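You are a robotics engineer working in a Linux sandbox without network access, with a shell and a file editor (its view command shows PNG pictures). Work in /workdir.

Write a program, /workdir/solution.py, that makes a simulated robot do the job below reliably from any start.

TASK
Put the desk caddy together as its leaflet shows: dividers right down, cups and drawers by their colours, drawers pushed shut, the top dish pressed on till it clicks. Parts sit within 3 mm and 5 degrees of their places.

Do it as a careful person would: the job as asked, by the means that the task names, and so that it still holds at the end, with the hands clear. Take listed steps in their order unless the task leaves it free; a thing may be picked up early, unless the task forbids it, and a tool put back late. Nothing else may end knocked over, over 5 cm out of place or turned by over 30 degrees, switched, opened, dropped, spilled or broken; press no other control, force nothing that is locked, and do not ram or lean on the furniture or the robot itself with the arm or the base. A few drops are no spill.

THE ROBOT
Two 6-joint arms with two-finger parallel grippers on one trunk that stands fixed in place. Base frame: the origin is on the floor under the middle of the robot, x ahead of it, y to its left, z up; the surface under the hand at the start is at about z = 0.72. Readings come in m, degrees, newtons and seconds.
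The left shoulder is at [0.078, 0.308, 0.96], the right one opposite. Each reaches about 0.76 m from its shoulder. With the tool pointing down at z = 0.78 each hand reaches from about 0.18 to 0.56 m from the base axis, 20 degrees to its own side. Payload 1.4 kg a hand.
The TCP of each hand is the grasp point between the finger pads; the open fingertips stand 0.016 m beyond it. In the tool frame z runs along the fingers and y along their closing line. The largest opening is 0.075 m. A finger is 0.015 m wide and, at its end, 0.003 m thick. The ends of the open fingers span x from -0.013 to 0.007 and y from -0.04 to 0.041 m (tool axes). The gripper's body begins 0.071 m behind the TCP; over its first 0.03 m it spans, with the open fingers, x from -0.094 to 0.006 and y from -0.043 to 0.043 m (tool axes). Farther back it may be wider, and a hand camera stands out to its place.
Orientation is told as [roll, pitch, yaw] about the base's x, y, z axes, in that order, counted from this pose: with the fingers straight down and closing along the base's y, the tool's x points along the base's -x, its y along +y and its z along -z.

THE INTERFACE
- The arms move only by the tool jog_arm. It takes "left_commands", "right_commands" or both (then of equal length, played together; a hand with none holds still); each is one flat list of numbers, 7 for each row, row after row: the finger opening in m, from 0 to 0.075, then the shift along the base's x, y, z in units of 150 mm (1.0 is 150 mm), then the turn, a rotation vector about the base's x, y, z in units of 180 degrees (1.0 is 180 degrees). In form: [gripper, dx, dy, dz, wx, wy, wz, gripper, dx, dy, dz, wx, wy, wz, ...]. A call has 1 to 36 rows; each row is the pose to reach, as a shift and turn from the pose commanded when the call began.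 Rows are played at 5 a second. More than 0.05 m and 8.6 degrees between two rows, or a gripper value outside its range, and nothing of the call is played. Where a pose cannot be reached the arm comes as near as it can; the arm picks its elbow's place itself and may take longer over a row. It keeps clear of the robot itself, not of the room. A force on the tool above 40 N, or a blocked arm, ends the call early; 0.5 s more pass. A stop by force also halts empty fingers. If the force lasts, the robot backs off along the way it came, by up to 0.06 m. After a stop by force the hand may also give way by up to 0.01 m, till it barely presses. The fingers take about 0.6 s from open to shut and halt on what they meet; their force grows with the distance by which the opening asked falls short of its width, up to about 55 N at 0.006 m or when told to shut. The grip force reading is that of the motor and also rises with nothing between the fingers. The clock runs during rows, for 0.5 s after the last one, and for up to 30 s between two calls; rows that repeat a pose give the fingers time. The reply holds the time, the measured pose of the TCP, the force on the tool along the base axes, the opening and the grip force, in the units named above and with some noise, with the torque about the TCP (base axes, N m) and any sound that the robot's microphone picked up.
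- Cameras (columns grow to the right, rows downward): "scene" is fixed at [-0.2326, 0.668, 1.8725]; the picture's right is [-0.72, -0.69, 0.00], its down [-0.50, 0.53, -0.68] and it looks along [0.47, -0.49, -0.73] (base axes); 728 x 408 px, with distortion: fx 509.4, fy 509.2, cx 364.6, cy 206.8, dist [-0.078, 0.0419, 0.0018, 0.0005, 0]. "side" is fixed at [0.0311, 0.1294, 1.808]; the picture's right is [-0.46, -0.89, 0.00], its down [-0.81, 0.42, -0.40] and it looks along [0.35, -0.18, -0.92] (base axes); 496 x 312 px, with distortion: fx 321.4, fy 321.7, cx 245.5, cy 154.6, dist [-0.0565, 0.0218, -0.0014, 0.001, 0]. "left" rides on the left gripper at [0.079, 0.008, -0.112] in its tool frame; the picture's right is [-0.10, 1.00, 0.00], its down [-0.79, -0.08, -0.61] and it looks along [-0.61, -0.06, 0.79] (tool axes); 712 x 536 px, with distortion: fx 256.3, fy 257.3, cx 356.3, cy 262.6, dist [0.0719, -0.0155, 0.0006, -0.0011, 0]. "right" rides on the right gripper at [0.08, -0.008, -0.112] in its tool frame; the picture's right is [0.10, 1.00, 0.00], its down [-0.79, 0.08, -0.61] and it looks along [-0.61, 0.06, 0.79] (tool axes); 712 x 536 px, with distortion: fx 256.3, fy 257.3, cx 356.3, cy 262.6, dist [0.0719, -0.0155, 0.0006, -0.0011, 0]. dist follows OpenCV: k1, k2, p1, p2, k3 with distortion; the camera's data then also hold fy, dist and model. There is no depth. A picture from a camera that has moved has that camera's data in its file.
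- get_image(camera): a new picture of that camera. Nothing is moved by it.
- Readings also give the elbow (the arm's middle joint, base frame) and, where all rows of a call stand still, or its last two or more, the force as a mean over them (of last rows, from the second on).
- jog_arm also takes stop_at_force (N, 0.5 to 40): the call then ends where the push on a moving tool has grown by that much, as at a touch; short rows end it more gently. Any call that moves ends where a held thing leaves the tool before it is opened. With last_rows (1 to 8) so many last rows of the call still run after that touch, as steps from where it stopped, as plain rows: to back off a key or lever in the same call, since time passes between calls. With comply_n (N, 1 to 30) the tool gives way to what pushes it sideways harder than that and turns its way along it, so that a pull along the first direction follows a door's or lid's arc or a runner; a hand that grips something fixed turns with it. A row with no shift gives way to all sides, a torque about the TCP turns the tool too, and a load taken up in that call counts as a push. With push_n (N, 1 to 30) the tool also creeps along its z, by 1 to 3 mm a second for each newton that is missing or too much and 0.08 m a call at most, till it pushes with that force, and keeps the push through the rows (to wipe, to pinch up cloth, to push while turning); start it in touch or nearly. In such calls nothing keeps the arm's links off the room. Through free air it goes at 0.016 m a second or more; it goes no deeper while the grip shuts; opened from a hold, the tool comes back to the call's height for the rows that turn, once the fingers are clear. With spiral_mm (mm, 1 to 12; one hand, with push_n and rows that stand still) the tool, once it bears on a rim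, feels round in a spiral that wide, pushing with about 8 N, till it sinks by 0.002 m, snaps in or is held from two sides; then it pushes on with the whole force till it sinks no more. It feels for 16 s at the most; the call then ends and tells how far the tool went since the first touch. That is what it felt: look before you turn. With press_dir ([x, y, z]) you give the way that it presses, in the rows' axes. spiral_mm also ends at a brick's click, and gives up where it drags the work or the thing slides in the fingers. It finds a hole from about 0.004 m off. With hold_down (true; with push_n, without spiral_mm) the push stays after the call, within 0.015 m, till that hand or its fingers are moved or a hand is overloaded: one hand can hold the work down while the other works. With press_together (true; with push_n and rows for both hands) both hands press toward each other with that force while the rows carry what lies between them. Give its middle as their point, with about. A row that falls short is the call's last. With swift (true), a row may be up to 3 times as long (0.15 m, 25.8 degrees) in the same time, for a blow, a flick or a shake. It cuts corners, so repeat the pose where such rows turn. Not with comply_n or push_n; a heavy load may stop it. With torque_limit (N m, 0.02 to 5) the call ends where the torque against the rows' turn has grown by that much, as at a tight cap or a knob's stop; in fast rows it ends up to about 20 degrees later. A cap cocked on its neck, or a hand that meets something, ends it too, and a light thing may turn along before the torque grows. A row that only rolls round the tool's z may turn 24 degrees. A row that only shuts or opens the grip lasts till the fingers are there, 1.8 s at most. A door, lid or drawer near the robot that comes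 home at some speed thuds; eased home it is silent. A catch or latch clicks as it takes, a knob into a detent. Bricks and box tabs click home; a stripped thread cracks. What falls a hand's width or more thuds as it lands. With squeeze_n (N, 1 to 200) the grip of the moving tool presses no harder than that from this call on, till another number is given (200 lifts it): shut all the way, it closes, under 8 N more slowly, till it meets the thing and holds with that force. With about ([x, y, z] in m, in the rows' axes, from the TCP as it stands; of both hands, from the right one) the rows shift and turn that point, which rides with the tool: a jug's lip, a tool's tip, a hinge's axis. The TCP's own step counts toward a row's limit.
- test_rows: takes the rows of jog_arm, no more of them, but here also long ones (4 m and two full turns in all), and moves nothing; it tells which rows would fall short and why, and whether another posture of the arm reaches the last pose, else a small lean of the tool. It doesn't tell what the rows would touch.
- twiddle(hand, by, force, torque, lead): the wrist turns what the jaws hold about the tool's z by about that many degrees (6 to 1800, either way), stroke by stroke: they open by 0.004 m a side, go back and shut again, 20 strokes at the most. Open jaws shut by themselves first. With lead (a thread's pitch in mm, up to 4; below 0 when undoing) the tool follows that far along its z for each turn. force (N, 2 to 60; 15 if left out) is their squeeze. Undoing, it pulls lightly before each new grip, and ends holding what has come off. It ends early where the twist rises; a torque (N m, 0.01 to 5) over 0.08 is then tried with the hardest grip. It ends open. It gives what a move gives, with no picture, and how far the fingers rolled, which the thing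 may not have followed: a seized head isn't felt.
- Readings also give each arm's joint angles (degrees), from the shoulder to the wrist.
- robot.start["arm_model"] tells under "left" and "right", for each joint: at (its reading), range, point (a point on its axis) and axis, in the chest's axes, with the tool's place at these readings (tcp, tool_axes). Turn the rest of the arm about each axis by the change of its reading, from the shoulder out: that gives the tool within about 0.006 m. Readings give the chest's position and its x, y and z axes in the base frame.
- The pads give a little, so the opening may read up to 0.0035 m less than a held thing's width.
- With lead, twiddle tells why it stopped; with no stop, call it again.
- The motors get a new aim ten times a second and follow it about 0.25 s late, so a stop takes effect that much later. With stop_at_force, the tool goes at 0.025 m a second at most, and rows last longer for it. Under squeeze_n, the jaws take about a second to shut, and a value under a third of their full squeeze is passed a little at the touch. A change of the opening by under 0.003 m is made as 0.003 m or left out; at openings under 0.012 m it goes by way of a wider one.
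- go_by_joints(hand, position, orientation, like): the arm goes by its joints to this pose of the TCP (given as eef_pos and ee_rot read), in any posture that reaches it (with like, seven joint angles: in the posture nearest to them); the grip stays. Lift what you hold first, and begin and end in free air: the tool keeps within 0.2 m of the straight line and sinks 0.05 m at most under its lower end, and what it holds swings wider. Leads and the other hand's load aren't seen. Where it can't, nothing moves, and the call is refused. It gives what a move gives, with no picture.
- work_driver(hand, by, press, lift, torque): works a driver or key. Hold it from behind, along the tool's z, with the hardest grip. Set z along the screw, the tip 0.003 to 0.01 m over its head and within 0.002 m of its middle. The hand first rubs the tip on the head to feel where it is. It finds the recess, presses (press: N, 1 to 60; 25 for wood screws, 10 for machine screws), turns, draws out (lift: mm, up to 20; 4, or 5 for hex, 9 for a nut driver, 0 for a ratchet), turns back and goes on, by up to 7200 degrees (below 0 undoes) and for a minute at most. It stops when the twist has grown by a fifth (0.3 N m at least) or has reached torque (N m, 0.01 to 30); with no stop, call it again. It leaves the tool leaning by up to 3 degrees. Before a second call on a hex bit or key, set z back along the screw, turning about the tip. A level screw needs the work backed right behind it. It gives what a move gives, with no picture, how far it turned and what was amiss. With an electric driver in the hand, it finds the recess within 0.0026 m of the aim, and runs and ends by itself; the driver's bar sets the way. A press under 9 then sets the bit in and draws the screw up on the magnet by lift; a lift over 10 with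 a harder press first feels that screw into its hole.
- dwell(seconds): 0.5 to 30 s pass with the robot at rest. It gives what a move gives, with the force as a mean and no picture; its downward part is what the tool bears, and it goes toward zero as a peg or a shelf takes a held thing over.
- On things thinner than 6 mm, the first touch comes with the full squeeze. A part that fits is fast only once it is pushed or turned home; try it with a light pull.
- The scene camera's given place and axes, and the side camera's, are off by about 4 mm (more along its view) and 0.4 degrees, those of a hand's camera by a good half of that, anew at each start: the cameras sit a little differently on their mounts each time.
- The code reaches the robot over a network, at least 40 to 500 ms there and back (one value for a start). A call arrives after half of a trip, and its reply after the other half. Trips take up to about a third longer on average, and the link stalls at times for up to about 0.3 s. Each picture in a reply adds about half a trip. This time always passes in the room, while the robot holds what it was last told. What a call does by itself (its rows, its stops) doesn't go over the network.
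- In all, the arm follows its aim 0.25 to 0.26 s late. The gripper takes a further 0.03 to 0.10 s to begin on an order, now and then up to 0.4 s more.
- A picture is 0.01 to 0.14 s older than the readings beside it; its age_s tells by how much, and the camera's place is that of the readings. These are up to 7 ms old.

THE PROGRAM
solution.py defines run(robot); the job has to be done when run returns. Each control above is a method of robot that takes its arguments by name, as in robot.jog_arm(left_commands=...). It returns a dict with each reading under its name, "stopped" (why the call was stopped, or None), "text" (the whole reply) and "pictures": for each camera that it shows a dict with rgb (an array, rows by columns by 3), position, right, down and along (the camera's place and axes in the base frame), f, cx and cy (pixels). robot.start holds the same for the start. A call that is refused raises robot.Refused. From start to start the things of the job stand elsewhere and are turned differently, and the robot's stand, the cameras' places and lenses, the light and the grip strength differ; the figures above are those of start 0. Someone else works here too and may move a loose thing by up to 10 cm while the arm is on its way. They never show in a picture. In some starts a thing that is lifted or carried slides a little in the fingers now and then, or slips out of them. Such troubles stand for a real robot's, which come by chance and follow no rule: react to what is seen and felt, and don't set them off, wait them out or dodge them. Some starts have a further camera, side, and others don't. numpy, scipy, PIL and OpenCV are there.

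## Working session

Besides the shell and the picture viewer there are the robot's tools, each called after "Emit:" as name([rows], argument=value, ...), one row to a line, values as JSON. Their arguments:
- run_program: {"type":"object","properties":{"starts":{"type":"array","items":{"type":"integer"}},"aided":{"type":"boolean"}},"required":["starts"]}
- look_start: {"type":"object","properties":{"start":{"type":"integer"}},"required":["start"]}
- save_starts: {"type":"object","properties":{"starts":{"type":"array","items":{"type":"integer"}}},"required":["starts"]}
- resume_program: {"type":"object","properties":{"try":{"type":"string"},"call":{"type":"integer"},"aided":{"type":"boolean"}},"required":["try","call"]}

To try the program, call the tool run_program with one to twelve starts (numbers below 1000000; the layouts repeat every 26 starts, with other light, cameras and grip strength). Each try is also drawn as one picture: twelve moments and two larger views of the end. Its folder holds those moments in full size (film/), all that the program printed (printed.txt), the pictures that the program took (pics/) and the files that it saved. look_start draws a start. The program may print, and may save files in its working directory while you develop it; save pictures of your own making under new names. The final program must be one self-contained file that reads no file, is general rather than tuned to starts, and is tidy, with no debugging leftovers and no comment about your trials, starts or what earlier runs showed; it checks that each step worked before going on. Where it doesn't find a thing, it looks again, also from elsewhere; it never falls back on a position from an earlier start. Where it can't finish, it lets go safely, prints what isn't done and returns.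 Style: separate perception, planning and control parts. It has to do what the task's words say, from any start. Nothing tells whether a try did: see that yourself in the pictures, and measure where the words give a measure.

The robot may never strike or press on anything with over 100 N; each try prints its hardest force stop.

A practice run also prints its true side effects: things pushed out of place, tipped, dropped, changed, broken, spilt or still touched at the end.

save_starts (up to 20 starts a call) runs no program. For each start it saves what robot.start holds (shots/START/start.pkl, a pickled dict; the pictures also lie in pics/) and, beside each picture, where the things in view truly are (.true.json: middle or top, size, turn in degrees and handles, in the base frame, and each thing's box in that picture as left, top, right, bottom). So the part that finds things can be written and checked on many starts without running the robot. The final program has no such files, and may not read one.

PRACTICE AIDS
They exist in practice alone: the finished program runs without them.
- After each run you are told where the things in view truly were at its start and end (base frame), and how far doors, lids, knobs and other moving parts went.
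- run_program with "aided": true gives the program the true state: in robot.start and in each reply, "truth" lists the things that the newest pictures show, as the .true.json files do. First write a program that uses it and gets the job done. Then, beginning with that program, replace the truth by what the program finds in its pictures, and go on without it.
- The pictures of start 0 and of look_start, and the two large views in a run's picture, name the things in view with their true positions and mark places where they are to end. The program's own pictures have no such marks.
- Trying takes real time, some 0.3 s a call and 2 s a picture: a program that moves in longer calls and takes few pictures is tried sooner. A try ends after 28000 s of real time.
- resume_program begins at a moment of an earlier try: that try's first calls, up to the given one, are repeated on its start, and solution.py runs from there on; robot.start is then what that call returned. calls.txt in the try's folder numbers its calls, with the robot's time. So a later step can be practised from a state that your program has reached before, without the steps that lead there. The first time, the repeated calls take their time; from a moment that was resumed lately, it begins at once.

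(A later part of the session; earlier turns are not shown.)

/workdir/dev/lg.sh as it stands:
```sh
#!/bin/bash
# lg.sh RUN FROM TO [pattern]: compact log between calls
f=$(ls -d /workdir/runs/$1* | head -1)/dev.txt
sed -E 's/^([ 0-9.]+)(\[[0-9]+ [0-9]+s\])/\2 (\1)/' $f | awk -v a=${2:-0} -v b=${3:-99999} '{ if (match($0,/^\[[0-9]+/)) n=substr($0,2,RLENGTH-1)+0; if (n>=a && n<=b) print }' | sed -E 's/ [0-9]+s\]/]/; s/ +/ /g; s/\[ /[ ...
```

Emit:
run_program(starts=[77,85,86,87,88,89,90,91,92,93,94,95], aided=true)

```text
start 77: the program ran to its end; ended at 1072 s after 644 calls; force stops 0; side effects: none; picture: runs/038_start77/film.png
truly, at the start (base frame, m): caddy body middle [0.493, -0.036, 0.77], turned -104.0 degrees; low long divider middle [0.571, -0.332, 0.751], turned -96.0 degrees; tall long divider middle [0.621, -0.337, 0.759], turned -96.0 degrees; sloped cross divider middle [0.484, -0.287, 0.762], turned -96.0 degrees; sloped cross divider middle [0.476, -0.356, 0.762], turned -96.0 degrees; blue pen cup middle [0.376, -0.264, 0.773], turned -96.0 degrees; pink clip cup middle [0.366, -0.354, 0.761], turned -96.0 degrees; red caddy drawer middle [0.375, 0.269, 0.737], turned -93.0 degrees; yellow caddy drawer middle [0.371, 0.183, 0.737], turned -93.0 degrees; green caddy drawer middle [0.53, 0.261, 0.737], turned -93.0 degrees; caddy top dish middle [0.528, 0.175, 0.735], turned -93.0 degrees; caddy drawers tray middle [0.449, 0.222, 0.725], turned -93.0 degrees; caddy dividers tray middle [0.492, -0.323, 0.729], turned -96.0 degrees; packet of large gloves middle [0.611, 0.442, 0.723], its own corners [[0.498, 0.349, 0.721], [0.613, 0.355, 0.72], [0.613, 0.53, 0.72], [0.499, 0.534, 0.726]], 75% lying open; loose stack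 of plastic gloves middle [0.584, -0.548, 0.723], its own corners [[0.527, -0.481, 0.722], [0.524, -0.614, 0.723], [0.664, -0.604, 0.723], [0.644, -0.473, 0.722]], 100% lying open
truly, at the end (base frame, m): caddy body middle [0.516, -0.04, 0.77], turned -89.0 degrees; low long divider middle [0.497, -0.069, 0.751], turned -89.0 degrees; tall long divider middle [0.535, -0.068, 0.759], turned -89.0 degrees; sloped cross divider middle [0.515, -0.039, 0.762], turned -88.0 degrees; sloped cross divider middle [0.517, -0.098, 0.762], turned -89.0 degrees; blue pen cup middle [0.556, -0.066, 0.773], turned -89.0 degrees; pink clip cup middle [0.477, -0.069, 0.761], turned -88.0 degrees; red caddy drawer middle [0.507, 0.05, 0.737], turned -88.0 degrees; yellow caddy drawer middle [0.507, 0.05, 0.767], turned -88.0 degrees; green caddy drawer middle [0.507, 0.05, 0.797], turned -88.0 degrees; caddy top dish middle [0.503, 0.19, 0.735], turned -93.0 degrees; caddy dividers tray middle [0.491, -0.323, 0.729], turned -96.0 degrees; caddy drawers tray middle [0.449, 0.222, 0.725], turned -93.0 degrees; packet of large gloves middle [0.611, 0.442, 0.723], its own corners [[0.498, 0.349, 0.721], [0.613, 0.355, 0.72], [0.613, 0.53, 0.72], [0.499, 0.534, 0.726]], 75% lying open; loose stack of plastic gloves middle [0.584, -0.548, 0.723], its own corners [[0.527, -0.481, 0.722], [0.524, -0.614, 0.723], [0.664, -0.604, 0.723], [0.644, -0.473, 0.722]], 100% lying open
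truly, parts that move: upper organiser drawer slides from 0 (shut) to 145 (open) mm: 0 at the start, 0 to 0 on the way, 0 at the end; lower organiser drawer slides from 0 (shut) to 145 (open) mm: 0 at the start, 0 to 0 on the way, 0 at the end
Setback: the blue cup or the body was not seen.
Setback: the top dish or the body was not seen.
Setback: the top dish or the body was not seen.
Setback: the top dish or the body was not seen.
Setback: the top dish or the body was not seen.
Setback: the top dish or the body was not seen.
Setback: the top dish or the body was not seen.
Not done: top dish

start 85: the program ran to its end; ended at 908 s after 577 calls; force stops 0; side effects: none; picture: runs/038_start85/film.png
truly, at the start (base frame, m): caddy body middle [0.51, 0.021, 0.77], turned -93.0 degrees; low long divider middle [0.599, -0.241, 0.751], turned -81.0 degrees; tall long divider middle [0.648, -0.233, 0.759], turned -81.0 degrees; sloped cross divider middle [0.502, -0.221, 0.762], turned -81.0 degrees; sloped cross divider middle [0.513, -0.29, 0.762], turned -81.0 degrees; blue pen cup middle [0.392, -0.229, 0.773], turned -81.0 degrees; pink clip cup middle [0.406, -0.318, 0.761], turned -81.0 degrees; red caddy drawer middle [0.455, 0.323, 0.737], turned -95.0 degrees; yellow caddy drawer middle [0.448, 0.238, 0.737], turned -95.0 degrees; green caddy drawer middle [0.609, 0.31, 0.737], turned -95.0 degrees; caddy top dish middle [0.605, 0.224, 0.735], turned -95.0 degrees; caddy drawers tray middle [0.527, 0.274, 0.725], turned -95.0 degrees; caddy dividers tray middle [0.52, -0.254, 0.729], turned -81.0 degrees
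truly, at the end (base frame, m): caddy body middle [0.518, -0.001, 0.77], turned -92.0 degrees; low long divider middle [0.497, -0.03, 0.751], turned -92.0 degrees; tall long divider middle [0.536, -0.031, 0.759], turned -92.0 degrees; sloped cross divider middle [0.517, -0.001, 0.762], turned -92.0 degrees; sloped cross divider middle [0.516, -0.06, 0.762], turned -91.0 degrees; blue pen cup middle [0.554, -0.03, 0.773], turned -92.0 degrees; pink clip cup middle [0.478, -0.03, 0.761], turned -91.0 degrees; red caddy drawer middle [0.513, 0.089, 0.737], turned -92.0 degrees; yellow caddy drawer middle [0.513, 0.089, 0.767], turned -92.0 degrees; green caddy drawer middle [0.513, 0.089, 0.797], turned -92.0 degrees; caddy top dish middle [0.52, 0.089, 0.825], turned -92.0 degrees; caddy dividers tray middle [0.503, -0.252, 0.729], turned -79.0 degrees; caddy drawers tray middle [0.527, 0.274, 0.725], turned -95.0 degrees; loose stack of plastic gloves middle [0.634, -0.498, 0.723], its own corners [[0.577, -0.431, 0.722], [0.574, -0.564, 0.723], [0.714, -0.554, 0.723], [0.694, -0.423, 0.722]], 100% lying open; packet of large gloves middle [0.661, 0.492, 0.723], its own corners [[0.548, 0.399, 0.721], [0.663, 0.405, 0.72], [0.663, 0.58, 0.72], [0.549, 0.584, 0.726]], 75% lying open
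truly, parts that move: upper organiser drawer slides from 0 (shut) to 145 (open) mm: 0 at the start, 0 to 0 on the way, 0 at the end; lower organiser drawer slides from 0 (shut) to 145 (open) mm: 0 at the start, 0 to 0 on the way, 0 at the end
Not done: nothing

start 86: the program ran to its end; ended at 956 s after 563 calls; force stops 0; side effects: none; picture: runs/038_start86/film.png
truly, at the start (base frame, m): caddy body middle [0.535, -0.032, 0.77], turned -92.0 degrees; low long divider middle [0.579, -0.293, 0.751], turned -76.0 degrees; tall long divider middle [0.628, -0.281, 0.759], turned -76.0 degrees; sloped cross divider middle [0.482, -0.281, 0.762], turned -76.0 degrees; sloped cross divider middle [0.498, -0.349, 0.762], turned -76.0 degrees; blue pen cup middle [0.372, -0.297, 0.773], turned -76.0 degrees; pink clip cup middle [0.393, -0.384, 0.761], turned -76.0 degrees; red caddy drawer middle [0.424, 0.267, 0.737], turned -89.0 degrees; yellow caddy drawer middle [0.425, 0.181, 0.737], turned -89.0 degrees; green caddy drawer middle [0.579, 0.269, 0.737], turned -89.0 degrees; caddy top dish middle [0.583, 0.184, 0.735], turned -89.0 degrees; caddy drawers tray middle [0.501, 0.225, 0.725], turned -89.0 degrees; packet of large gloves middle [0.611, 0.442, 0.723], its own corners [[0.498, 0.349, 0.721], [0.613, 0.355, 0.72], [0.613, 0.53, 0.72], [0.499, 0.534, 0.726]], 75% lying open; caddy dividers tray middle [0.501, -0.312, 0.729], turned -76.0 degrees; loose stack of plastic gloves middle [0.584, -0.548, 0.723], its own corners [[0.527, -0.481, 0.722], [0.524, -0.614, 0.723], [0.664, -0.604, 0.723], [0.644, -0.473, 0.722]], 100% lying open
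truly, at the end (base frame, m): caddy body middle [0.526, -0.041, 0.77], turned -91.0 degrees; low long divider middle [0.506, -0.069, 0.751], turned -92.0 degrees; tall long divider middle [0.544, -0.07, 0.759], turned -92.0 degrees; sloped cross divider middle [0.526, -0.04, 0.762], turned -91.0 degrees; sloped cross divider middle [0.525, -0.099, 0.762], turned -91.0 degrees; blue pen cup middle [0.563, -0.071, 0.773], turned -92.0 degrees; pink clip cup middle [0.487, -0.069, 0.761], turned -91.0 degrees; red caddy drawer middle [0.521, 0.05, 0.737], turned -91.0 degrees; yellow caddy drawer middle [0.521, 0.05, 0.767], turned -92.0 degrees; green caddy drawer middle [0.521, 0.05, 0.797], turned -91.0 degrees; caddy top dish middle [0.528, 0.049, 0.825], turned -91.0 degrees; caddy dividers tray middle [0.492, -0.312, 0.729], turned -76.0 degrees; caddy drawers tray middle [0.501, 0.225, 0.725], turned -89.0 degrees; packet of large gloves middle [0.611, 0.442, 0.723], its own corners [[0.498, 0.349, 0.721], [0.613, 0.355, 0.72], [0.613, 0.53, 0.72], [0.499, 0.534, 0.726]], 75% lying open; loose stack of plastic gloves middle [0.584, -0.548, 0.723], its own corners [[0.527, -0.481, 0.722], [0.524, -0.614, 0.723], [0.664, -0.604, 0.723], [0.644, -0.473, 0.722]], 100% lying open
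truly, parts that move: upper organiser drawer slides from 0 (shut) to 145 (open) mm: 0 at the start, 0 to 0 on the way, 0 at the end; lower organiser drawer slides from 0 (shut) to 145 (open) mm: 0 at the start, 0 to 0 on the way, 0 at the end
Not done: nothing

start 87: the program ran to its end; ended at 952 s after 550 calls; force stops 0; side effects: none; picture: runs/038_start87/film.png
truly, at the start (base frame, m): caddy body middle [0.567, -0.035, 0.77], turned -94.0 degrees; low long divider middle [0.543, -0.334, 0.751], turned -98.0 degrees; tall long divider middle [0.593, -0.341, 0.759], turned -98.0 degrees; sloped cross divider middle [0.457, -0.287, 0.762], turned -98.0 degrees; sloped cross divider middle [0.447, -0.357, 0.762], turned -98.0 degrees; blue pen cup middle [0.349, -0.263, 0.773], turned -98.0 degrees; pink clip cup middle [0.337, -0.352, 0.761], turned -98.0 degrees; red caddy drawer middle [0.442, 0.259, 0.737], turned -87.0 degrees; yellow caddy drawer middle [0.447, 0.173, 0.737], turned -87.0 degrees; green caddy drawer middle [0.596, 0.268, 0.737], turned -87.0 degrees; caddy top dish middle [0.604, 0.182, 0.735], turned -87.0 degrees; caddy dividers tray middle [0.464, -0.324, 0.729], turned -98.0 degrees; caddy drawers tray middle [0.52, 0.221, 0.725], turned -87.0 degrees; packet of large gloves middle [0.611, 0.442, 0.723], its own corners [[0.498, 0.349, 0.721], [0.613, 0.355, 0.72], [0.613, 0.53, 0.72], [0.499, 0.534, 0.726]], 75% lying open
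truly, at the end (base frame, m): caddy body middle [0.523, -0.045, 0.77], turned -91.0 degrees; low long divider middle [0.504, -0.074, 0.751], turned -91.0 degrees; tall long divider middle [0.541, -0.074, 0.759], turned -91.0 degrees; sloped cross divider middle [0.523, -0.044, 0.762], turned -91.0 degrees; sloped cross divider middle [0.522, -0.103, 0.762], turned -91.0 degrees; blue pen cup middle [0.56, -0.075, 0.773], turned -91.0 degrees; pink clip cup middle [0.484, -0.074, 0.761], turned -90.0 degrees; red caddy drawer middle [0.517, 0.046, 0.737], turned -91.0 degrees; yellow caddy drawer middle [0.517, 0.046, 0.767], turned -91.0 degrees; green caddy drawer middle [0.517, 0.046, 0.797], turned -91.0 degrees; caddy top dish middle [0.524, 0.045, 0.825], turned -92.0 degrees; caddy dividers tray middle [0.463, -0.319, 0.729], turned -98.0 degrees; caddy drawers tray middle [0.52, 0.221, 0.725], turned -87.0 degrees; packet of large gloves middle [0.611, 0.442, 0.723], its own corners [[0.498, 0.349, 0.721], [0.613, 0.355, 0.72], [0.613, 0.53, 0.72], [0.499, 0.534, 0.726]], 75% lying open; loose stack of plastic gloves middle [0.584, -0.548, 0.723], its own corners [[0.527, -0.481, 0.722], [0.524, -0.614, 0.723], [0.664, -0.604, 0.723], [0.644, -0.473, 0.722]], 100% lying open
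truly, parts that move: upper organiser drawer slides from 0 (shut) to 145 (open) mm: 0 at the start, 0 to 0 on the way, 0 at the end; lower organiser drawer slides from 0 (shut) to 145 (open) mm: 0 at the start, 0 to 0 on the way, 0 at the end
Setback: the yellow drawer is not where it was.
Not done: nothing

start 88: the program ran to its end; ended at 1081 s after 646 calls; force stops 0; side effects: none; picture: runs/038_start88/film.png
truly, at the start (base frame, m): caddy body middle [0.522, -0.018, 0.77], turned -87.0 degrees; low long divider middle [0.59, -0.277, 0.751], turned -80.0 degrees; tall long divider middle [0.64, -0.268, 0.759], turned -80.0 degrees; sloped cross divider middle [0.494, -0.257, 0.762], turned -80.0 degrees; sloped cross divider middle [0.505, -0.326, 0.762], turned -80.0 degrees; blue pen cup middle [0.384, -0.266, 0.773], turned -80.0 degrees; pink clip cup middle [0.399, -0.354, 0.761], turned -80.0 degrees; red caddy drawer middle [0.39, 0.276, 0.737], turned -92.0 degrees; yellow caddy drawer middle [0.387, 0.19, 0.737], turned -92.0 degrees; green caddy drawer middle [0.545, 0.27, 0.737], turned -92.0 degrees; caddy top dish middle [0.545, 0.184, 0.735], turned -92.0 degrees; caddy drawers tray middle [0.464, 0.23, 0.725], turned -92.0 degrees; caddy dividers tray middle [0.511, -0.29, 0.729], turned -80.0 degrees; loose stack of plastic gloves middle [0.584, -0.548, 0.723], its own corners [[0.527, -0.481, 0.722], [0.524, -0.614, 0.723], [0.664, -0.604, 0.723], [0.644, -0.473, 0.722]], 100% lying open; packet of large gloves middle [0.611, 0.442, 0.723], its own corners [[0.498, 0.349, 0.721], [0.613, 0.355, 0.72], [0.613, 0.53, 0.72], [0.499, 0.534, 0.726]], 75% lying open
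truly, at the end (base frame, m): caddy body middle [0.523, -0.032, 0.77], turned -91.0 degrees; low long divider middle [0.503, -0.06, 0.751], turned -91.0 degrees; tall long divider middle [0.541, -0.061, 0.759], turned -91.0 degrees; sloped cross divider middle [0.522, -0.031, 0.762], turned -91.0 degrees; sloped cross divider middle [0.522, -0.09, 0.762], turned -91.0 degrees; blue pen cup middle [0.56, -0.061, 0.773], turned -91.0 degrees; pink clip cup middle [0.483, -0.061, 0.761], turned -90.0 degrees; red caddy drawer middle [0.516, 0.058, 0.737], turned -90.0 degrees; yellow caddy drawer middle [0.516, 0.058, 0.767], turned -90.0 degrees; green caddy drawer middle [0.515, 0.058, 0.797], turned -90.0 degrees; caddy top dish middle [0.524, 0.058, 0.825], turned -91.0 degrees; caddy drawers tray middle [0.464, 0.23, 0.725], turned -92.0 degrees; caddy dividers tray middle [0.495, -0.288, 0.729], turned -80.0 degrees; packet of large gloves middle [0.611, 0.442, 0.723], its own corners [[0.498, 0.349, 0.721], [0.613, 0.355, 0.72], [0.613, 0.53, 0.72], [0.499, 0.534, 0.726]], 75% lying open; loose stack of plastic gloves middle [0.584, -0.548, 0.723], its own corners [[0.527, -0.481, 0.722], [0.524, -0.614, 0.723], [0.664, -0.604, 0.723], [0.644, -0.473, 0.722]], 100% lying open
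truly, parts that move: upper organiser drawer slides from 0 (shut) to 145 (open) mm: 0 at the start, 0 to 0 on the way, 0 at the end; lower organiser drawer slides from 0 (shut) to 145 (open) mm: 0 at the start, 0 to 0 on the way, 0 at the end
Setback: the red drawer is not right home.
Setback: the yellow drawer is not right home.
Setback: the green drawer is not right home.
Not done: nothing

start 89: the program ran to its end; ended at 1084 s after 584 calls; force stops 0; side effects: none; picture: runs/038_start89/film.png
truly, at the start (base frame, m): caddy body middle [0.564, -0.042, 0.77], turned -62.0 degrees; low long divider middle [0.577, -0.34, 0.751], turned -102.0 degrees; tall long divider middle [0.626, -0.35, 0.759], turned -102.0 degrees; sloped cross divider middle [0.495, -0.287, 0.762], turned -102.0 degrees; sloped cross divider middle [0.48, -0.356, 0.762], turned -102.0 degrees; blue pen cup middle [0.389, -0.255, 0.773], turned -102.0 degrees; pink clip cup middle [0.37, -0.343, 0.761], turned -102.0 degrees; red caddy drawer middle [0.359, 0.284, 0.737], turned -91.0 degrees; yellow caddy drawer middle [0.357, 0.198, 0.737], turned -91.0 degrees; green caddy drawer middle [0.514, 0.281, 0.737], turned -91.0 degrees; caddy top dish middle [0.515, 0.195, 0.735], turned -91.0 degrees; caddy dividers tray middle [0.499, -0.324, 0.729], turned -102.0 degrees; caddy drawers tray middle [0.434, 0.239, 0.725], turned -91.0 degrees; packet of large gloves middle [0.611, 0.442, 0.723], its own corners [[0.498, 0.349, 0.721], [0.613, 0.355, 0.72], [0.613, 0.53, 0.72], [0.499, 0.534, 0.726]], 75% lying open; loose stack of plastic gloves middle [0.584, -0.548, 0.723], its own corners [[0.527, -0.481, 0.722], [0.524, -0.614, 0.723], [0.664, -0.604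, 0.723], [0.644, -0.473, 0.722]], 100% lying open
truly, at the end (base frame, m): caddy body middle [0.519, -0.045, 0.77], turned -89.0 degrees; low long divider middle [0.5, -0.074, 0.751], turned -89.0 degrees; tall long divider middle [0.538, -0.073, 0.759], turned -89.0 degrees; sloped cross divider middle [0.519, -0.043, 0.762], turned -89.0 degrees; sloped cross divider middle [0.52, -0.102, 0.762], turned -89.0 degrees; blue pen cup middle [0.559, -0.071, 0.773], turned -89.0 degrees; pink clip cup middle [0.48, -0.074, 0.761], turned -89.0 degrees; red caddy drawer middle [0.51, 0.045, 0.737], turned -89.0 degrees; yellow caddy drawer middle [0.51, 0.045, 0.767], turned -89.0 degrees; green caddy drawer middle [0.51, 0.045, 0.797], turned -89.0 degrees; caddy top dish middle [0.517, 0.045, 0.825], turned -89.0 degrees; caddy drawers tray middle [0.434, 0.239, 0.725], turned -91.0 degrees; caddy dividers tray middle [0.489, -0.322, 0.729], turned -102.0 degrees; packet of large gloves middle [0.611, 0.442, 0.723], its own corners [[0.498, 0.349, 0.721], [0.613, 0.355, 0.72], [0.613, 0.53, 0.72], [0.499, 0.534, 0.726]], 75% lying open; loose stack of plastic gloves middle [0.584, -0.548, 0.723], its own corners [[0.527, -0.481, 0.722], [0.524, -0.614, 0.723], [0.664, -0.604, 0.723], [0.644, -0.473, 0.722]], 100% lying open
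truly, parts that move: upper organiser drawer slides from 0 (shut) to 145 (open) mm: 0 at the start, 0 to 0 on the way, 0 at the end; lower organiser drawer slides from 0 (shut) to 145 (open) mm: 0 at the start, 0 to 0 on the way, 0 at the end
Not done: nothing

start 90: the program ran to its end; ended at 878 s after 562 calls; force stops 0; side effects: none; picture: runs/038_start90/film.png
truly, at the start (base frame, m): caddy body middle [0.565, -0.049, 0.77], turned -91.0 degrees; low long divider middle [0.572, -0.318, 0.751], turned -90.0 degrees; tall long divider middle [0.622, -0.318, 0.759], turned -90.0 degrees; sloped cross divider middle [0.481, -0.282, 0.762], turned -90.0 degrees; sloped cross divider middle [0.48, -0.352, 0.762], turned -90.0 degrees; blue pen cup middle [0.371, -0.272, 0.773], turned -90.0 degrees; pink clip cup middle [0.37, -0.362, 0.761], turned -90.0 degrees; red caddy drawer middle [0.393, 0.279, 0.737], turned -90.0 degrees; yellow caddy drawer middle [0.393, 0.193, 0.737], turned -90.0 degrees; green caddy drawer middle [0.548, 0.28, 0.737], turned -90.0 degrees; caddy top dish middle [0.551, 0.194, 0.735], turned -90.0 degrees; caddy drawers tray middle [0.469, 0.236, 0.725], turned -90.0 degrees; caddy dividers tray middle [0.492, -0.317, 0.729], turned -90.0 degrees; loose stack of plastic gloves middle [0.584, -0.548, 0.723], its own corners [[0.527, -0.481, 0.722], [0.524, -0.614, 0.723], [0.664, -0.604, 0.723], [0.644, -0.473, 0.722]], 100% lying open
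truly, at the end (base frame, m): caddy body middle [0.516, -0.048, 0.77], turned -94.0 degrees; low long divider middle [0.495, -0.075, 0.751], turned -94.0 degrees; tall long divider middle [0.533, -0.077, 0.759], turned -94.0 degrees; sloped cross divider middle [0.516, -0.047, 0.762], turned -93.0 degrees; sloped cross divider middle [0.512, -0.106, 0.762], turned -93.0 degrees; blue pen cup middle [0.552, -0.079, 0.773], turned -94.0 degrees; pink clip cup middle [0.475, -0.074, 0.761], turned -93.0 degrees; red caddy drawer middle [0.514, 0.043, 0.737], turned -94.0 degrees; yellow caddy drawer middle [0.514, 0.043, 0.767], turned -93.0 degrees; green caddy drawer middle [0.514, 0.043, 0.797], turned -94.0 degrees; caddy top dish middle [0.521, 0.042, 0.825], turned -93.0 degrees; caddy drawers tray middle [0.469, 0.236, 0.725], turned -90.0 degrees; caddy dividers tray middle [0.471, -0.316, 0.729], turned -91.0 degrees; packet of large gloves middle [0.611, 0.442, 0.723], its own corners [[0.498, 0.349, 0.721], [0.613, 0.355, 0.72], [0.613, 0.53, 0.72], [0.499, 0.534, 0.726]], 75% lying open; loose stack of plastic gloves middle [0.584, -0.548, 0.723], its own corners [[0.527, -0.481, 0.722], [0.524, -0.614, 0.723], [0.664, -0.604, 0.723], [0.644, -0.473, 0.722]], 100% lying open
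truly, parts that move: upper organiser drawer slides from 0 (shut) to 145 (open) mm: 0 at the start, 0 to 0 on the way, 0 at the end; lower organiser drawer slides from 0 (shut) to 145 (open) mm: 0 at the start, 0 to 0 on the way, 0 at the end
Not done: nothing

start 91: the program ran to its end; ended at 1571 s after 732 calls; force stops 0; side effects: none; picture: runs/038_start91/film.png
truly, at the start (base frame, m): caddy body middle [0.547, -0.019, 0.77], turned -88.0 degrees; low long divider middle [0.558, -0.296, 0.751], turned -76.0 degrees; tall long divider middle [0.607, -0.285, 0.759], turned -76.0 degrees; sloped cross divider middle [0.461, -0.284, 0.762], turned -76.0 degrees; sloped cross divider middle [0.477, -0.352, 0.762], turned -76.0 degrees; blue pen cup middle [0.351, -0.3, 0.773], turned -76.0 degrees; pink clip cup middle [0.372, -0.388, 0.761], turned -76.0 degrees; red caddy drawer middle [0.368, 0.265, 0.737], turned -89.0 degrees; yellow caddy drawer middle [0.37, 0.18, 0.737], turned -89.0 degrees; green caddy drawer middle [0.523, 0.269, 0.737], turned -89.0 degrees; caddy top dish middle [0.528, 0.183, 0.735], turned -89.0 degrees; caddy drawers tray middle [0.445, 0.224, 0.725], turned -89.0 degrees; caddy dividers tray middle [0.481, -0.315, 0.729], turned -76.0 degrees; packet of large gloves middle [0.611, 0.442, 0.723], its own corners [[0.498, 0.349, 0.721], [0.613, 0.355, 0.72], [0.613, 0.53, 0.72], [0.499, 0.534, 0.726]], 75% lying open
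truly, at the end (base frame, m): caddy body middle [0.529, -0.034, 0.77], turned -92.0 degrees; low long divider middle [0.509, -0.062, 0.751], turned -92.0 degrees; tall long divider middle [0.546, -0.063, 0.759], turned -92.0 degrees; sloped cross divider middle [0.529, -0.033, 0.762], turned -91.0 degrees; sloped cross divider middle [0.527, -0.092, 0.762], turned -92.0 degrees; blue pen cup middle [0.565, -0.064, 0.773], turned -92.0 degrees; pink clip cup middle [0.489, -0.061, 0.761], turned -91.0 degrees; red caddy drawer middle [0.524, 0.057, 0.737], turned -92.0 degrees; yellow caddy drawer middle [0.524, 0.057, 0.767], turned -92.0 degrees; green caddy drawer middle [0.524, 0.056, 0.797], turned -92.0 degrees; caddy top dish middle [0.531, 0.056, 0.825], turned -92.0 degrees; caddy drawers tray middle [0.445, 0.224, 0.725], turned -89.0 degrees; caddy dividers tray middle [0.478, -0.315, 0.729], turned -76.0 degrees; packet of large gloves middle [0.611, 0.442, 0.723], its own corners [[0.498, 0.349, 0.721], [0.613, 0.355, 0.72], [0.613, 0.53, 0.72], [0.499, 0.534, 0.726]], 75% lying open; loose stack of plastic gloves middle [0.584, -0.548, 0.723], its own corners [[0.527, -0.481, 0.722], [0.524, -0.614, 0.723], [0.664, -0.604, 0.723], [0.644, -0.473, 0.722]], 100% lying open
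truly, parts that move: upper organiser drawer slides from 0 (shut) to 145 (open) mm: 0 at the start, 0 to 0 on the way, 0 at the end; lower organiser drawer slides from 0 (shut) to 145 (open) mm: 0 at the start, 0 to 0 on the way, 0 at the end
Setback: the blue cup is not right home.
Setback: the yellow drawer is not where it was.
Setback: the left arm stopped: stopped in row 1 (left hand): the held thing left the tool; the commanded pose is now the measured one.
Not done: nothing

start 92: the program ran to its end; ended at 1042 s after 563 calls; force stops 0; side effects: none; picture: runs/038_start92/film.png
truly, at the start (base frame, m): caddy body middle [0.502, -0.023, 0.77], turned -97.0 degrees; low long divider middle [0.549, -0.318, 0.751], turned -103.0 degrees; tall long divider middle [0.598, -0.329, 0.759], turned -103.0 degrees; sloped cross divider middle [0.467, -0.264, 0.762], turned -103.0 degrees; sloped cross divider middle [0.451, -0.332, 0.762], turned -103.0 degrees; blue pen cup middle [0.362, -0.23, 0.773], turned -103.0 degrees; pink clip cup middle [0.342, -0.317, 0.761], turned -103.0 degrees; red caddy drawer middle [0.414, 0.274, 0.737], turned -93.0 degrees; yellow caddy drawer middle [0.409, 0.189, 0.737], turned -93.0 degrees; green caddy drawer middle [0.569, 0.266, 0.737], turned -93.0 degrees; caddy top dish middle [0.567, 0.18, 0.735], turned -93.0 degrees; caddy dividers tray middle [0.471, -0.3, 0.729], turned -103.0 degrees; caddy drawers tray middle [0.488, 0.228, 0.725], turned -93.0 degrees; loose stack of plastic gloves middle [0.584, -0.548, 0.723], its own corners [[0.527, -0.481, 0.722], [0.524, -0.614, 0.723], [0.664, -0.604, 0.723], [0.644, -0.473, 0.722]], 100% lying open
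truly, at the end (base frame, m): caddy body middle [0.517, -0.028, 0.77], turned -91.0 degrees; low long divider middle [0.498, -0.056, 0.751], turned -90.0 degrees; tall long divider middle [0.536, -0.056, 0.759], turned -91.0 degrees; sloped cross divider middle [0.517, -0.027, 0.762], turned -90.0 degrees; sloped cross divider middle [0.517, -0.085, 0.762], turned -90.0 degrees; blue pen cup middle [0.554, -0.056, 0.773], turned -90.0 degrees; pink clip cup middle [0.479, -0.055, 0.761], turned -90.0 degrees; red caddy drawer middle [0.51, 0.062, 0.737], turned -90.0 degrees; yellow caddy drawer middle [0.511, 0.062, 0.767], turned -90.0 degrees; green caddy drawer middle [0.511, 0.062, 0.797], turned -90.0 degrees; caddy top dish middle [0.518, 0.062, 0.825], turned -91.0 degrees; caddy dividers tray middle [0.471, -0.302, 0.729], turned -103.0 degrees; caddy drawers tray middle [0.488, 0.228, 0.725], turned -93.0 degrees; packet of large gloves middle [0.611, 0.442, 0.723], its own corners [[0.498, 0.349, 0.721], [0.613, 0.355, 0.72], [0.613, 0.53, 0.72], [0.499, 0.534, 0.726]], 75% lying open; loose stack of plastic gloves middle [0.584, -0.548, 0.723], its own corners [[0.527, -0.481, 0.722], [0.524, -0.614, 0.723], [0.664, -0.604, 0.723], [0.644, -0.473, 0.722]], 100% lying open
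truly, parts that move: upper organiser drawer slides from 0 (shut) to 145 (open) mm: 0 at the start, 0 to 0 on the way, 0 at the end; lower organiser drawer slides from 0 (shut) to 145 (open) mm: 0 at the start, 0 to 0 on the way, 0 at the end
Not done: nothing

start 93: the program ran to its end; ended at 874 s after 523 calls; force stops 0; side effects: none; picture: runs/038_start93/film.png
truly, at the start (base frame, m): caddy body middle [0.504, -0.049, 0.77], turned -98.0 degrees; low long divider middle [0.566, -0.317, 0.751], turned -95.0 degrees; tall long divider middle [0.616, -0.321, 0.759], turned -95.0 degrees; sloped cross divider middle [0.477, -0.274, 0.762], turned -95.0 degrees; sloped cross divider middle [0.471, -0.344, 0.762], turned -95.0 degrees; blue pen cup middle [0.368, -0.255, 0.773], turned -95.0 degrees; pink clip cup middle [0.361, -0.345, 0.761], turned -95.0 degrees; red caddy drawer middle [0.434, 0.281, 0.737], turned -93.0 degrees; yellow caddy drawer middle [0.429, 0.195, 0.737], turned -93.0 degrees; green caddy drawer middle [0.589, 0.273, 0.737], turned -93.0 degrees; caddy top dish middle [0.587, 0.187, 0.735], turned -93.0 degrees; caddy drawers tray middle [0.508, 0.235, 0.725], turned -93.0 degrees; packet of large gloves middle [0.611, 0.442, 0.723], its own corners [[0.498, 0.349, 0.721], [0.613, 0.355, 0.72], [0.613, 0.53, 0.72], [0.499, 0.534, 0.726]], 75% lying open; caddy dividers tray middle [0.486, -0.31, 0.729], turned -95.0 degrees
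truly, at the end (base frame, m): caddy body middle [0.506, -0.049, 0.77], turned -99.0 degrees; low long divider middle [0.483, -0.075, 0.751], turned -99.0 degrees; tall long divider middle [0.521, -0.08, 0.759], turned -99.0 degrees; sloped cross divider middle [0.506, -0.048, 0.762], turned -98.0 degrees; sloped cross divider middle [0.498, -0.106, 0.762], turned -98.0 degrees; blue pen cup middle [0.539, -0.083, 0.773], turned -99.0 degrees; pink clip cup middle [0.464, -0.072, 0.761], turned -97.0 degrees; red caddy drawer middle [0.512, 0.041, 0.737], turned -98.0 degrees; yellow caddy drawer middle [0.512, 0.041, 0.767], turned -98.0 degrees; green caddy drawer middle [0.512, 0.041, 0.797], turned -98.0 degrees; caddy top dish middle [0.52, 0.04, 0.825], turned -99.0 degrees; caddy dividers tray middle [0.483, -0.309, 0.729], turned -95.0 degrees; caddy drawers tray middle [0.508, 0.234, 0.725], turned -93.0 degrees; packet of large gloves middle [0.611, 0.442, 0.723], its own corners [[0.498, 0.349, 0.721], [0.613, 0.355, 0.72], [0.613, 0.53, 0.72], [0.499, 0.534, 0.726]], 75% lying open; loose stack of plastic gloves middle [0.584, -0.548, 0.723], its own corners [[0.527, -0.481, 0.722], [0.524, -0.614, 0.723], [0.664, -0.604, 0.723], [0.644, -0.473, 0.722]], 100% lying open
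truly, parts that move: upper organiser drawer slides from 0 (shut) to 145 (open) mm: 0 at the start, 0 to 0 on the way, 0 at the end; lower organiser drawer slides from 0 (shut) to 145 (open) mm: 0 at the start, 0 to 0 on the way, 0 at the end
Not done: nothing

start 94: the program ran to its end; ended at 866 s after 562 calls; force stops 0; side effects: none; picture: runs/038_start94/film.png
truly, at the start (base frame, m): caddy body middle [0.537, -0.017, 0.77], turned -94.0 degrees; low long divider middle [0.561, -0.311, 0.751], turned -90.0 degrees; tall long divider middle [0.611, -0.311, 0.759], turned -90.0 degrees; sloped cross divider middle [0.469, -0.276, 0.762], turned -90.0 degrees; sloped cross divider middle [0.469, -0.346, 0.762], turned -90.0 degrees; blue pen cup middle [0.359, -0.266, 0.773], turned -90.0 degrees; pink clip cup middle [0.359, -0.356, 0.761], turned -90.0 degrees; red caddy drawer middle [0.431, 0.281, 0.737], turned -94.0 degrees; yellow caddy drawer middle [0.426, 0.195, 0.737], turned -94.0 degrees; green caddy drawer middle [0.586, 0.271, 0.737], turned -94.0 degrees; caddy top dish middle [0.584, 0.185, 0.735], turned -94.0 degrees; caddy dividers tray middle [0.481, -0.311, 0.729], turned -90.0 degrees; caddy drawers tray middle [0.505, 0.233, 0.725], turned -94.0 degrees; packet of large gloves middle [0.611, 0.442, 0.723], its own corners [[0.498, 0.349, 0.721], [0.613, 0.355, 0.72], [0.613, 0.53, 0.72], [0.499, 0.534, 0.726]], 75% lying open; loose stack of plastic gloves middle [0.584, -0.548, 0.723], its own corners [[0.527, -0.481, 0.722], [0.524, -0.614, 0.723], [0.664, -0.604, 0.723], [0.644, -0.473, 0.722]], 100% lying open
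truly, at the end (base frame, m): caddy body middle [0.521, -0.024, 0.77], turned -91.0 degrees; low long divider middle [0.501, -0.053, 0.751], turned -91.0 degrees; tall long divider middle [0.539, -0.053, 0.759], turned -91.0 degrees; sloped cross divider middle [0.521, -0.023, 0.762], turned -90.0 degrees; sloped cross divider middle [0.52, -0.083, 0.762], turned -91.0 degrees; blue pen cup middle [0.557, -0.053, 0.773], turned -91.0 degrees; pink clip cup middle [0.483, -0.053, 0.761], turned -90.0 degrees; red caddy drawer middle [0.515, 0.066, 0.737], turned -90.0 degrees; yellow caddy drawer middle [0.515, 0.066, 0.767], turned -91.0 degrees; green caddy drawer middle [0.515, 0.066, 0.797], turned -91.0 degrees; caddy top dish middle [0.522, 0.066, 0.825], turned -91.0 degrees; caddy dividers tray middle [0.477, -0.31, 0.729], turned -90.0 degrees; caddy drawers tray middle [0.505, 0.233, 0.725], turned -94.0 degrees; packet of large gloves middle [0.611, 0.442, 0.723], its own corners [[0.498, 0.349, 0.721], [0.613, 0.355, 0.72], [0.613, 0.53, 0.72], [0.499, 0.534, 0.726]], 75% lying open; loose stack of plastic gloves middle [0.584, -0.548, 0.723], its own corners [[0.527, -0.481, 0.722], [0.524, -0.614, 0.723], [0.664, -0.604, 0.723], [0.644, -0.473, 0.722]], 100% lying open
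truly, parts that move: upper organiser drawer slides from 0 (shut) to 145 (open) mm: 0 at the start, 0 to 0 on the way, 0 at the end; lower organiser drawer slides from 0 (shut) to 145 (open) mm: 0 at the start, 0 to 0 on the way, 0 at the end
Not done: nothing

start 95: the program ran to its end; ended at 846 s after 395 calls; force stops 0; side effects: none; picture: runs/038_start95/film.png
truly, at the start (base frame, m): caddy body middle [0.547, -0.031, 0.77], turned -88.0 degrees; low long divider middle [0.531, -0.283, 0.751], turned -81.0 degrees; tall long divider middle [0.581, -0.275, 0.759], turned -81.0 degrees; sloped cross divider middle [0.435, -0.263, 0.762], turned -81.0 degrees; sloped cross divider middle [0.446, -0.333, 0.762], turned -81.0 degrees; blue pen cup middle [0.325, -0.271, 0.773], turned -81.0 degrees; pink clip cup middle [0.339, -0.36, 0.761], turned -81.0 degrees; red caddy drawer middle [0.471, 0.268, 0.737], turned -88.0 degrees; yellow caddy drawer middle [0.474, 0.182, 0.737], turned -88.0 degrees; green caddy drawer middle [0.626, 0.275, 0.737], turned -88.0 degrees; caddy top dish middle [0.632, 0.189, 0.735], turned -88.0 degrees; caddy dividers tray middle [0.452, -0.296, 0.729], turned -81.0 degrees; packet of large gloves middle [0.611, 0.442, 0.723], its own corners [[0.498, 0.349, 0.721], [0.613, 0.355, 0.72], [0.613, 0.53, 0.72], [0.499, 0.534, 0.726]], 75% lying open; caddy drawers tray middle [0.548, 0.228, 0.725], turned -88.0 degrees; loose stack of plastic gloves middle [0.584, -0.548, 0.723], its own corners [[0.527, -0.481, 0.722], [0.524, -0.614, 0.723], [0.664, -0.604, 0.723], [0.644, -0.473, 0.722]], 100% lying open
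truly, at the end (base frame, m): caddy body middle [0.519, -0.027, 0.77], turned -90.0 degrees; low long divider middle [0.501, -0.056, 0.751], turned -90.0 degrees; tall long divider middle [0.538, -0.056, 0.759], turned -90.0 degrees; sloped cross divider middle [0.519, -0.026, 0.762], turned -89.0 degrees; sloped cross divider middle [0.52, -0.085, 0.762], turned -89.0 degrees; blue pen cup middle [0.556, -0.056, 0.773], turned -90.0 degrees; pink clip cup middle [0.474, -0.183, 0.745], turned -82.0 degrees; red caddy drawer middle [0.471, 0.268, 0.737], turned -88.0 degrees; yellow caddy drawer middle [0.474, 0.182, 0.737], turned -88.0 degrees; green caddy drawer middle [0.626, 0.275, 0.737], turned -88.0 degrees; caddy top dish middle [0.632, 0.189, 0.735], turned -88.0 degrees; caddy dividers tray middle [0.45, -0.299, 0.729], turned -81.0 degrees; caddy drawers tray middle [0.548, 0.228, 0.725], turned -88.0 degrees; packet of large gloves middle [0.611, 0.442, 0.723], its own corners [[0.498, 0.349, 0.721], [0.613, 0.355, 0.72], [0.613, 0.53, 0.72], [0.499, 0.534, 0.726]], 75% lying open; loose stack of plastic gloves middle [0.584, -0.548, 0.723], its own corners [[0.527, -0.481, 0.722], [0.524, -0.614, 0.723], [0.664, -0.604, 0.723], [0.644, -0.473, 0.722]], 100% lying open; desk caddy leaflet middle [0.76, -0.258, 0.853], turned -94.0 degrees
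truly, parts that move: upper organiser drawer slides from 0 (shut) to 145 (open) mm: 0 at the start, 0 to 0 on the way, 0 at the end; lower organiser drawer slides from 0 (shut) to 145 (open) mm: 0 at the start, 0 to 0 on the way, 0 at the end
Setback: the right arm stopped: stopped in row 15 (right hand): the held thing left the tool; the commanded pose is now the measured one.
Setback: the fingers met something near the pink cup.
Setback: the fingers met something near the pink cup.
Setback: the fingers met something near the pink cup.
Setback: the pink cup has fallen over and cannot be stood up.
Setback: the pink cup has fallen over and cannot be stood up.
Not done: pink cup, red drawer, yellow drawer, green drawer, top dish
```

```bash
cd /workdir/dev; grep -n "SETBACK" ../runs/038_start77/dev.txt | cut -c1-150; W=260 ./lg.sh 038_start77 565 640 | head -70; cat t63.py
```

```text
131:[245 442s] SETBACK the blue cup or the body was not seen
271:[541 909s] SETBACK the top dish or the body was not seen
274:[550 920s] SETBACK the top dish or the body was not seen
278:[564 945s] SETBACK the top dish or the body was not seen
282:[577 963s] SETBACK the top dish or the body was not seen
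296:[609 1011s] SETBACK the top dish or the body was not seen
300:[622 1030s] SETBACK the top dish or the body was not seen
[571] look body=0.70/388
[574] look body=0.61/621 top dis=0.37/217 moved [0 -1.6 -0.5 -0.6 -0.2 0] body [-2.1 -0.2 0.2] | [1.9 -4.6 33.8 -5.2 4.1 -0] true [4.4 -34.5 37] yaw 0 tilt 7
[577] look body=0.59/638 top dis=0.33/237 | [-3.6 -4.1 16 -4.6 4.2 0.3] true [-2.6 -34.4 17] yaw 0 tilt 7
[577] SETBACK the top dish or the body was not seen
[584] look body=0.69/380
[589] look body=0.63/616 top dis=0.37/218 moved [0 -1 -0.9 0.6 0.2 0.1] body [-2.1 -0.9 0.2] | [1.7 -5 34.7 -4.4 4.4 -0.5] true [3.4 -34.5 37] yaw -1 tilt 6
[592] look body=0.59/635 top dis=0.35/236 moved [0.2 0.3 1.3 1.8 -0.2 -0.2] | [-3.5 -3.8 18.1 -2.9 4.2 0.2] true [-1.6 -33.4 18] yaw 0 tilt 6
[594] aimed [0.3 0.5 1]
[597] look body=0.59/656 top dis=0.34/236 moved [0 2 0.4 0.4 0.4 -0] | [-1 -1.1 12.9 -3.7 4.5 0] true [0.4 -32.4 13] yaw 0 tilt 6
[597] way [-1.5 -2.5 13.3] [0.5 1.4 -0.2 0.3 0.5 0]
[600] look body=0.56/707 top dis=0.35/231 moved [0.1 -0.5 -0.5 -0.6 -0.9 0.2] | [-1 -5.6 6.7 -4.6 4 0.6] true [-0.6 -35.4 7] yaw 0 tilt 7
[600] way [-1.5 -2.5 10.7] [0.8 -2.8 -4.2 -0.6 0 0.6]
[603] look body=0.57/673 top dis=0.35/228 moved [0 -1.4 0.7 -1.7 0.2 -0] | [-0.9 -2.4 5 -5.2 3 0.2] true [-0.6 -31.4 6] yaw 0 tilt 6
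[603] way [0.6 1.3 4.5] [-1.5 -3.8 0.2 -2.2 0.1 0.2]
[606] look body=0.53/607 top dis=0.34/224 moved [0 1.2 2.1 -1.2 0 0.1] | [-0.1 1.3 6 -1.9 0.4 0.4] true [0.5 -30.4 6] yaw 0 tilt 3
[606] way [0.3 0.6 2.3] [-0.4 0.6 3.7 -1.6 0 0.4]
[609] look body=0.46/624 top dis=0.10/209 | [1.8 1 2.1 0 0 0.1] true [0.5 -30.4 5] yaw 0 tilt 4
[609] SETBACK the top dish or the body was not seen
[616] look body=0.71/390
[619] look body=0.64/548 top dis=0.36/219 moved [0.3 -14.9 2 -4.7 -0.4 0.1] | [-1.9 -17.8 43.1 -8.9 3.8 0.6] true [1.4 -33.5 43] yaw 0 tilt 10
[622] look body=0.63/502 top dis=0.32/254 moved [0.1 -1.4 0.6 0.9 -0.1 -0.1] body [0.8 0.2 -0.1] | [-5.1 -7.5 9.8 -3.7 4.1 -0.1] true [-0.4 -21.4 8] yaw 0 tilt 7
[622] SETBACK the top dish or the body was not seen
[626] look body=0.72/576 red dra=0.54/13 body [-0.8 -1.1 0.1] | [-0.1 0.3 0 0 0 -0] true [-0.1 -0.4 0.2] yaw 1
[626] SEATED? red drawer 0.3 0.1 true [-0.1 -0.4 0.2] yaw 1
[629] look body=0.72/583 yellow =0.55/15 | [-0.1 0.1 0.1 -0.1 0 0] true [-0.1 -0.4 0.2] yaw 1
[629] SEATED? yellow drawer 0.2 0.1 true [-0.1 -0.4 0.2] yaw 1
[632] look body=0.72/576 green d=0.60/11 | [-0.1 0.2 0.1 -0.1 0 0] true [-0.1 -0.4 0.2] yaw 1
[632] SEATED? green drawer 0.2 0.1 true [-0.1 -0.4 0.2] yaw 1
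exec(open('/workdir/dev/rp.py').read())
import sys
R=Run(sys.argv[1]); out=[]
for c in map(int,sys.argv[2:]):
    l=R.at(c); v=R.views(l)[0]; im=draw(v,v.rgb,[],1)[...,::-1]; out.append(cv2.resize(im,None,fx=.62,fy=.62,interpolation=cv2.INTER_AREA))
out+= [out[0]*0]*(-len(out)%3)
Image.fromarray(np.vstack([np.hstack(out[i:i+3]) for i in range(0,len(out),3)])).save('/workdir/view/a.png')
```

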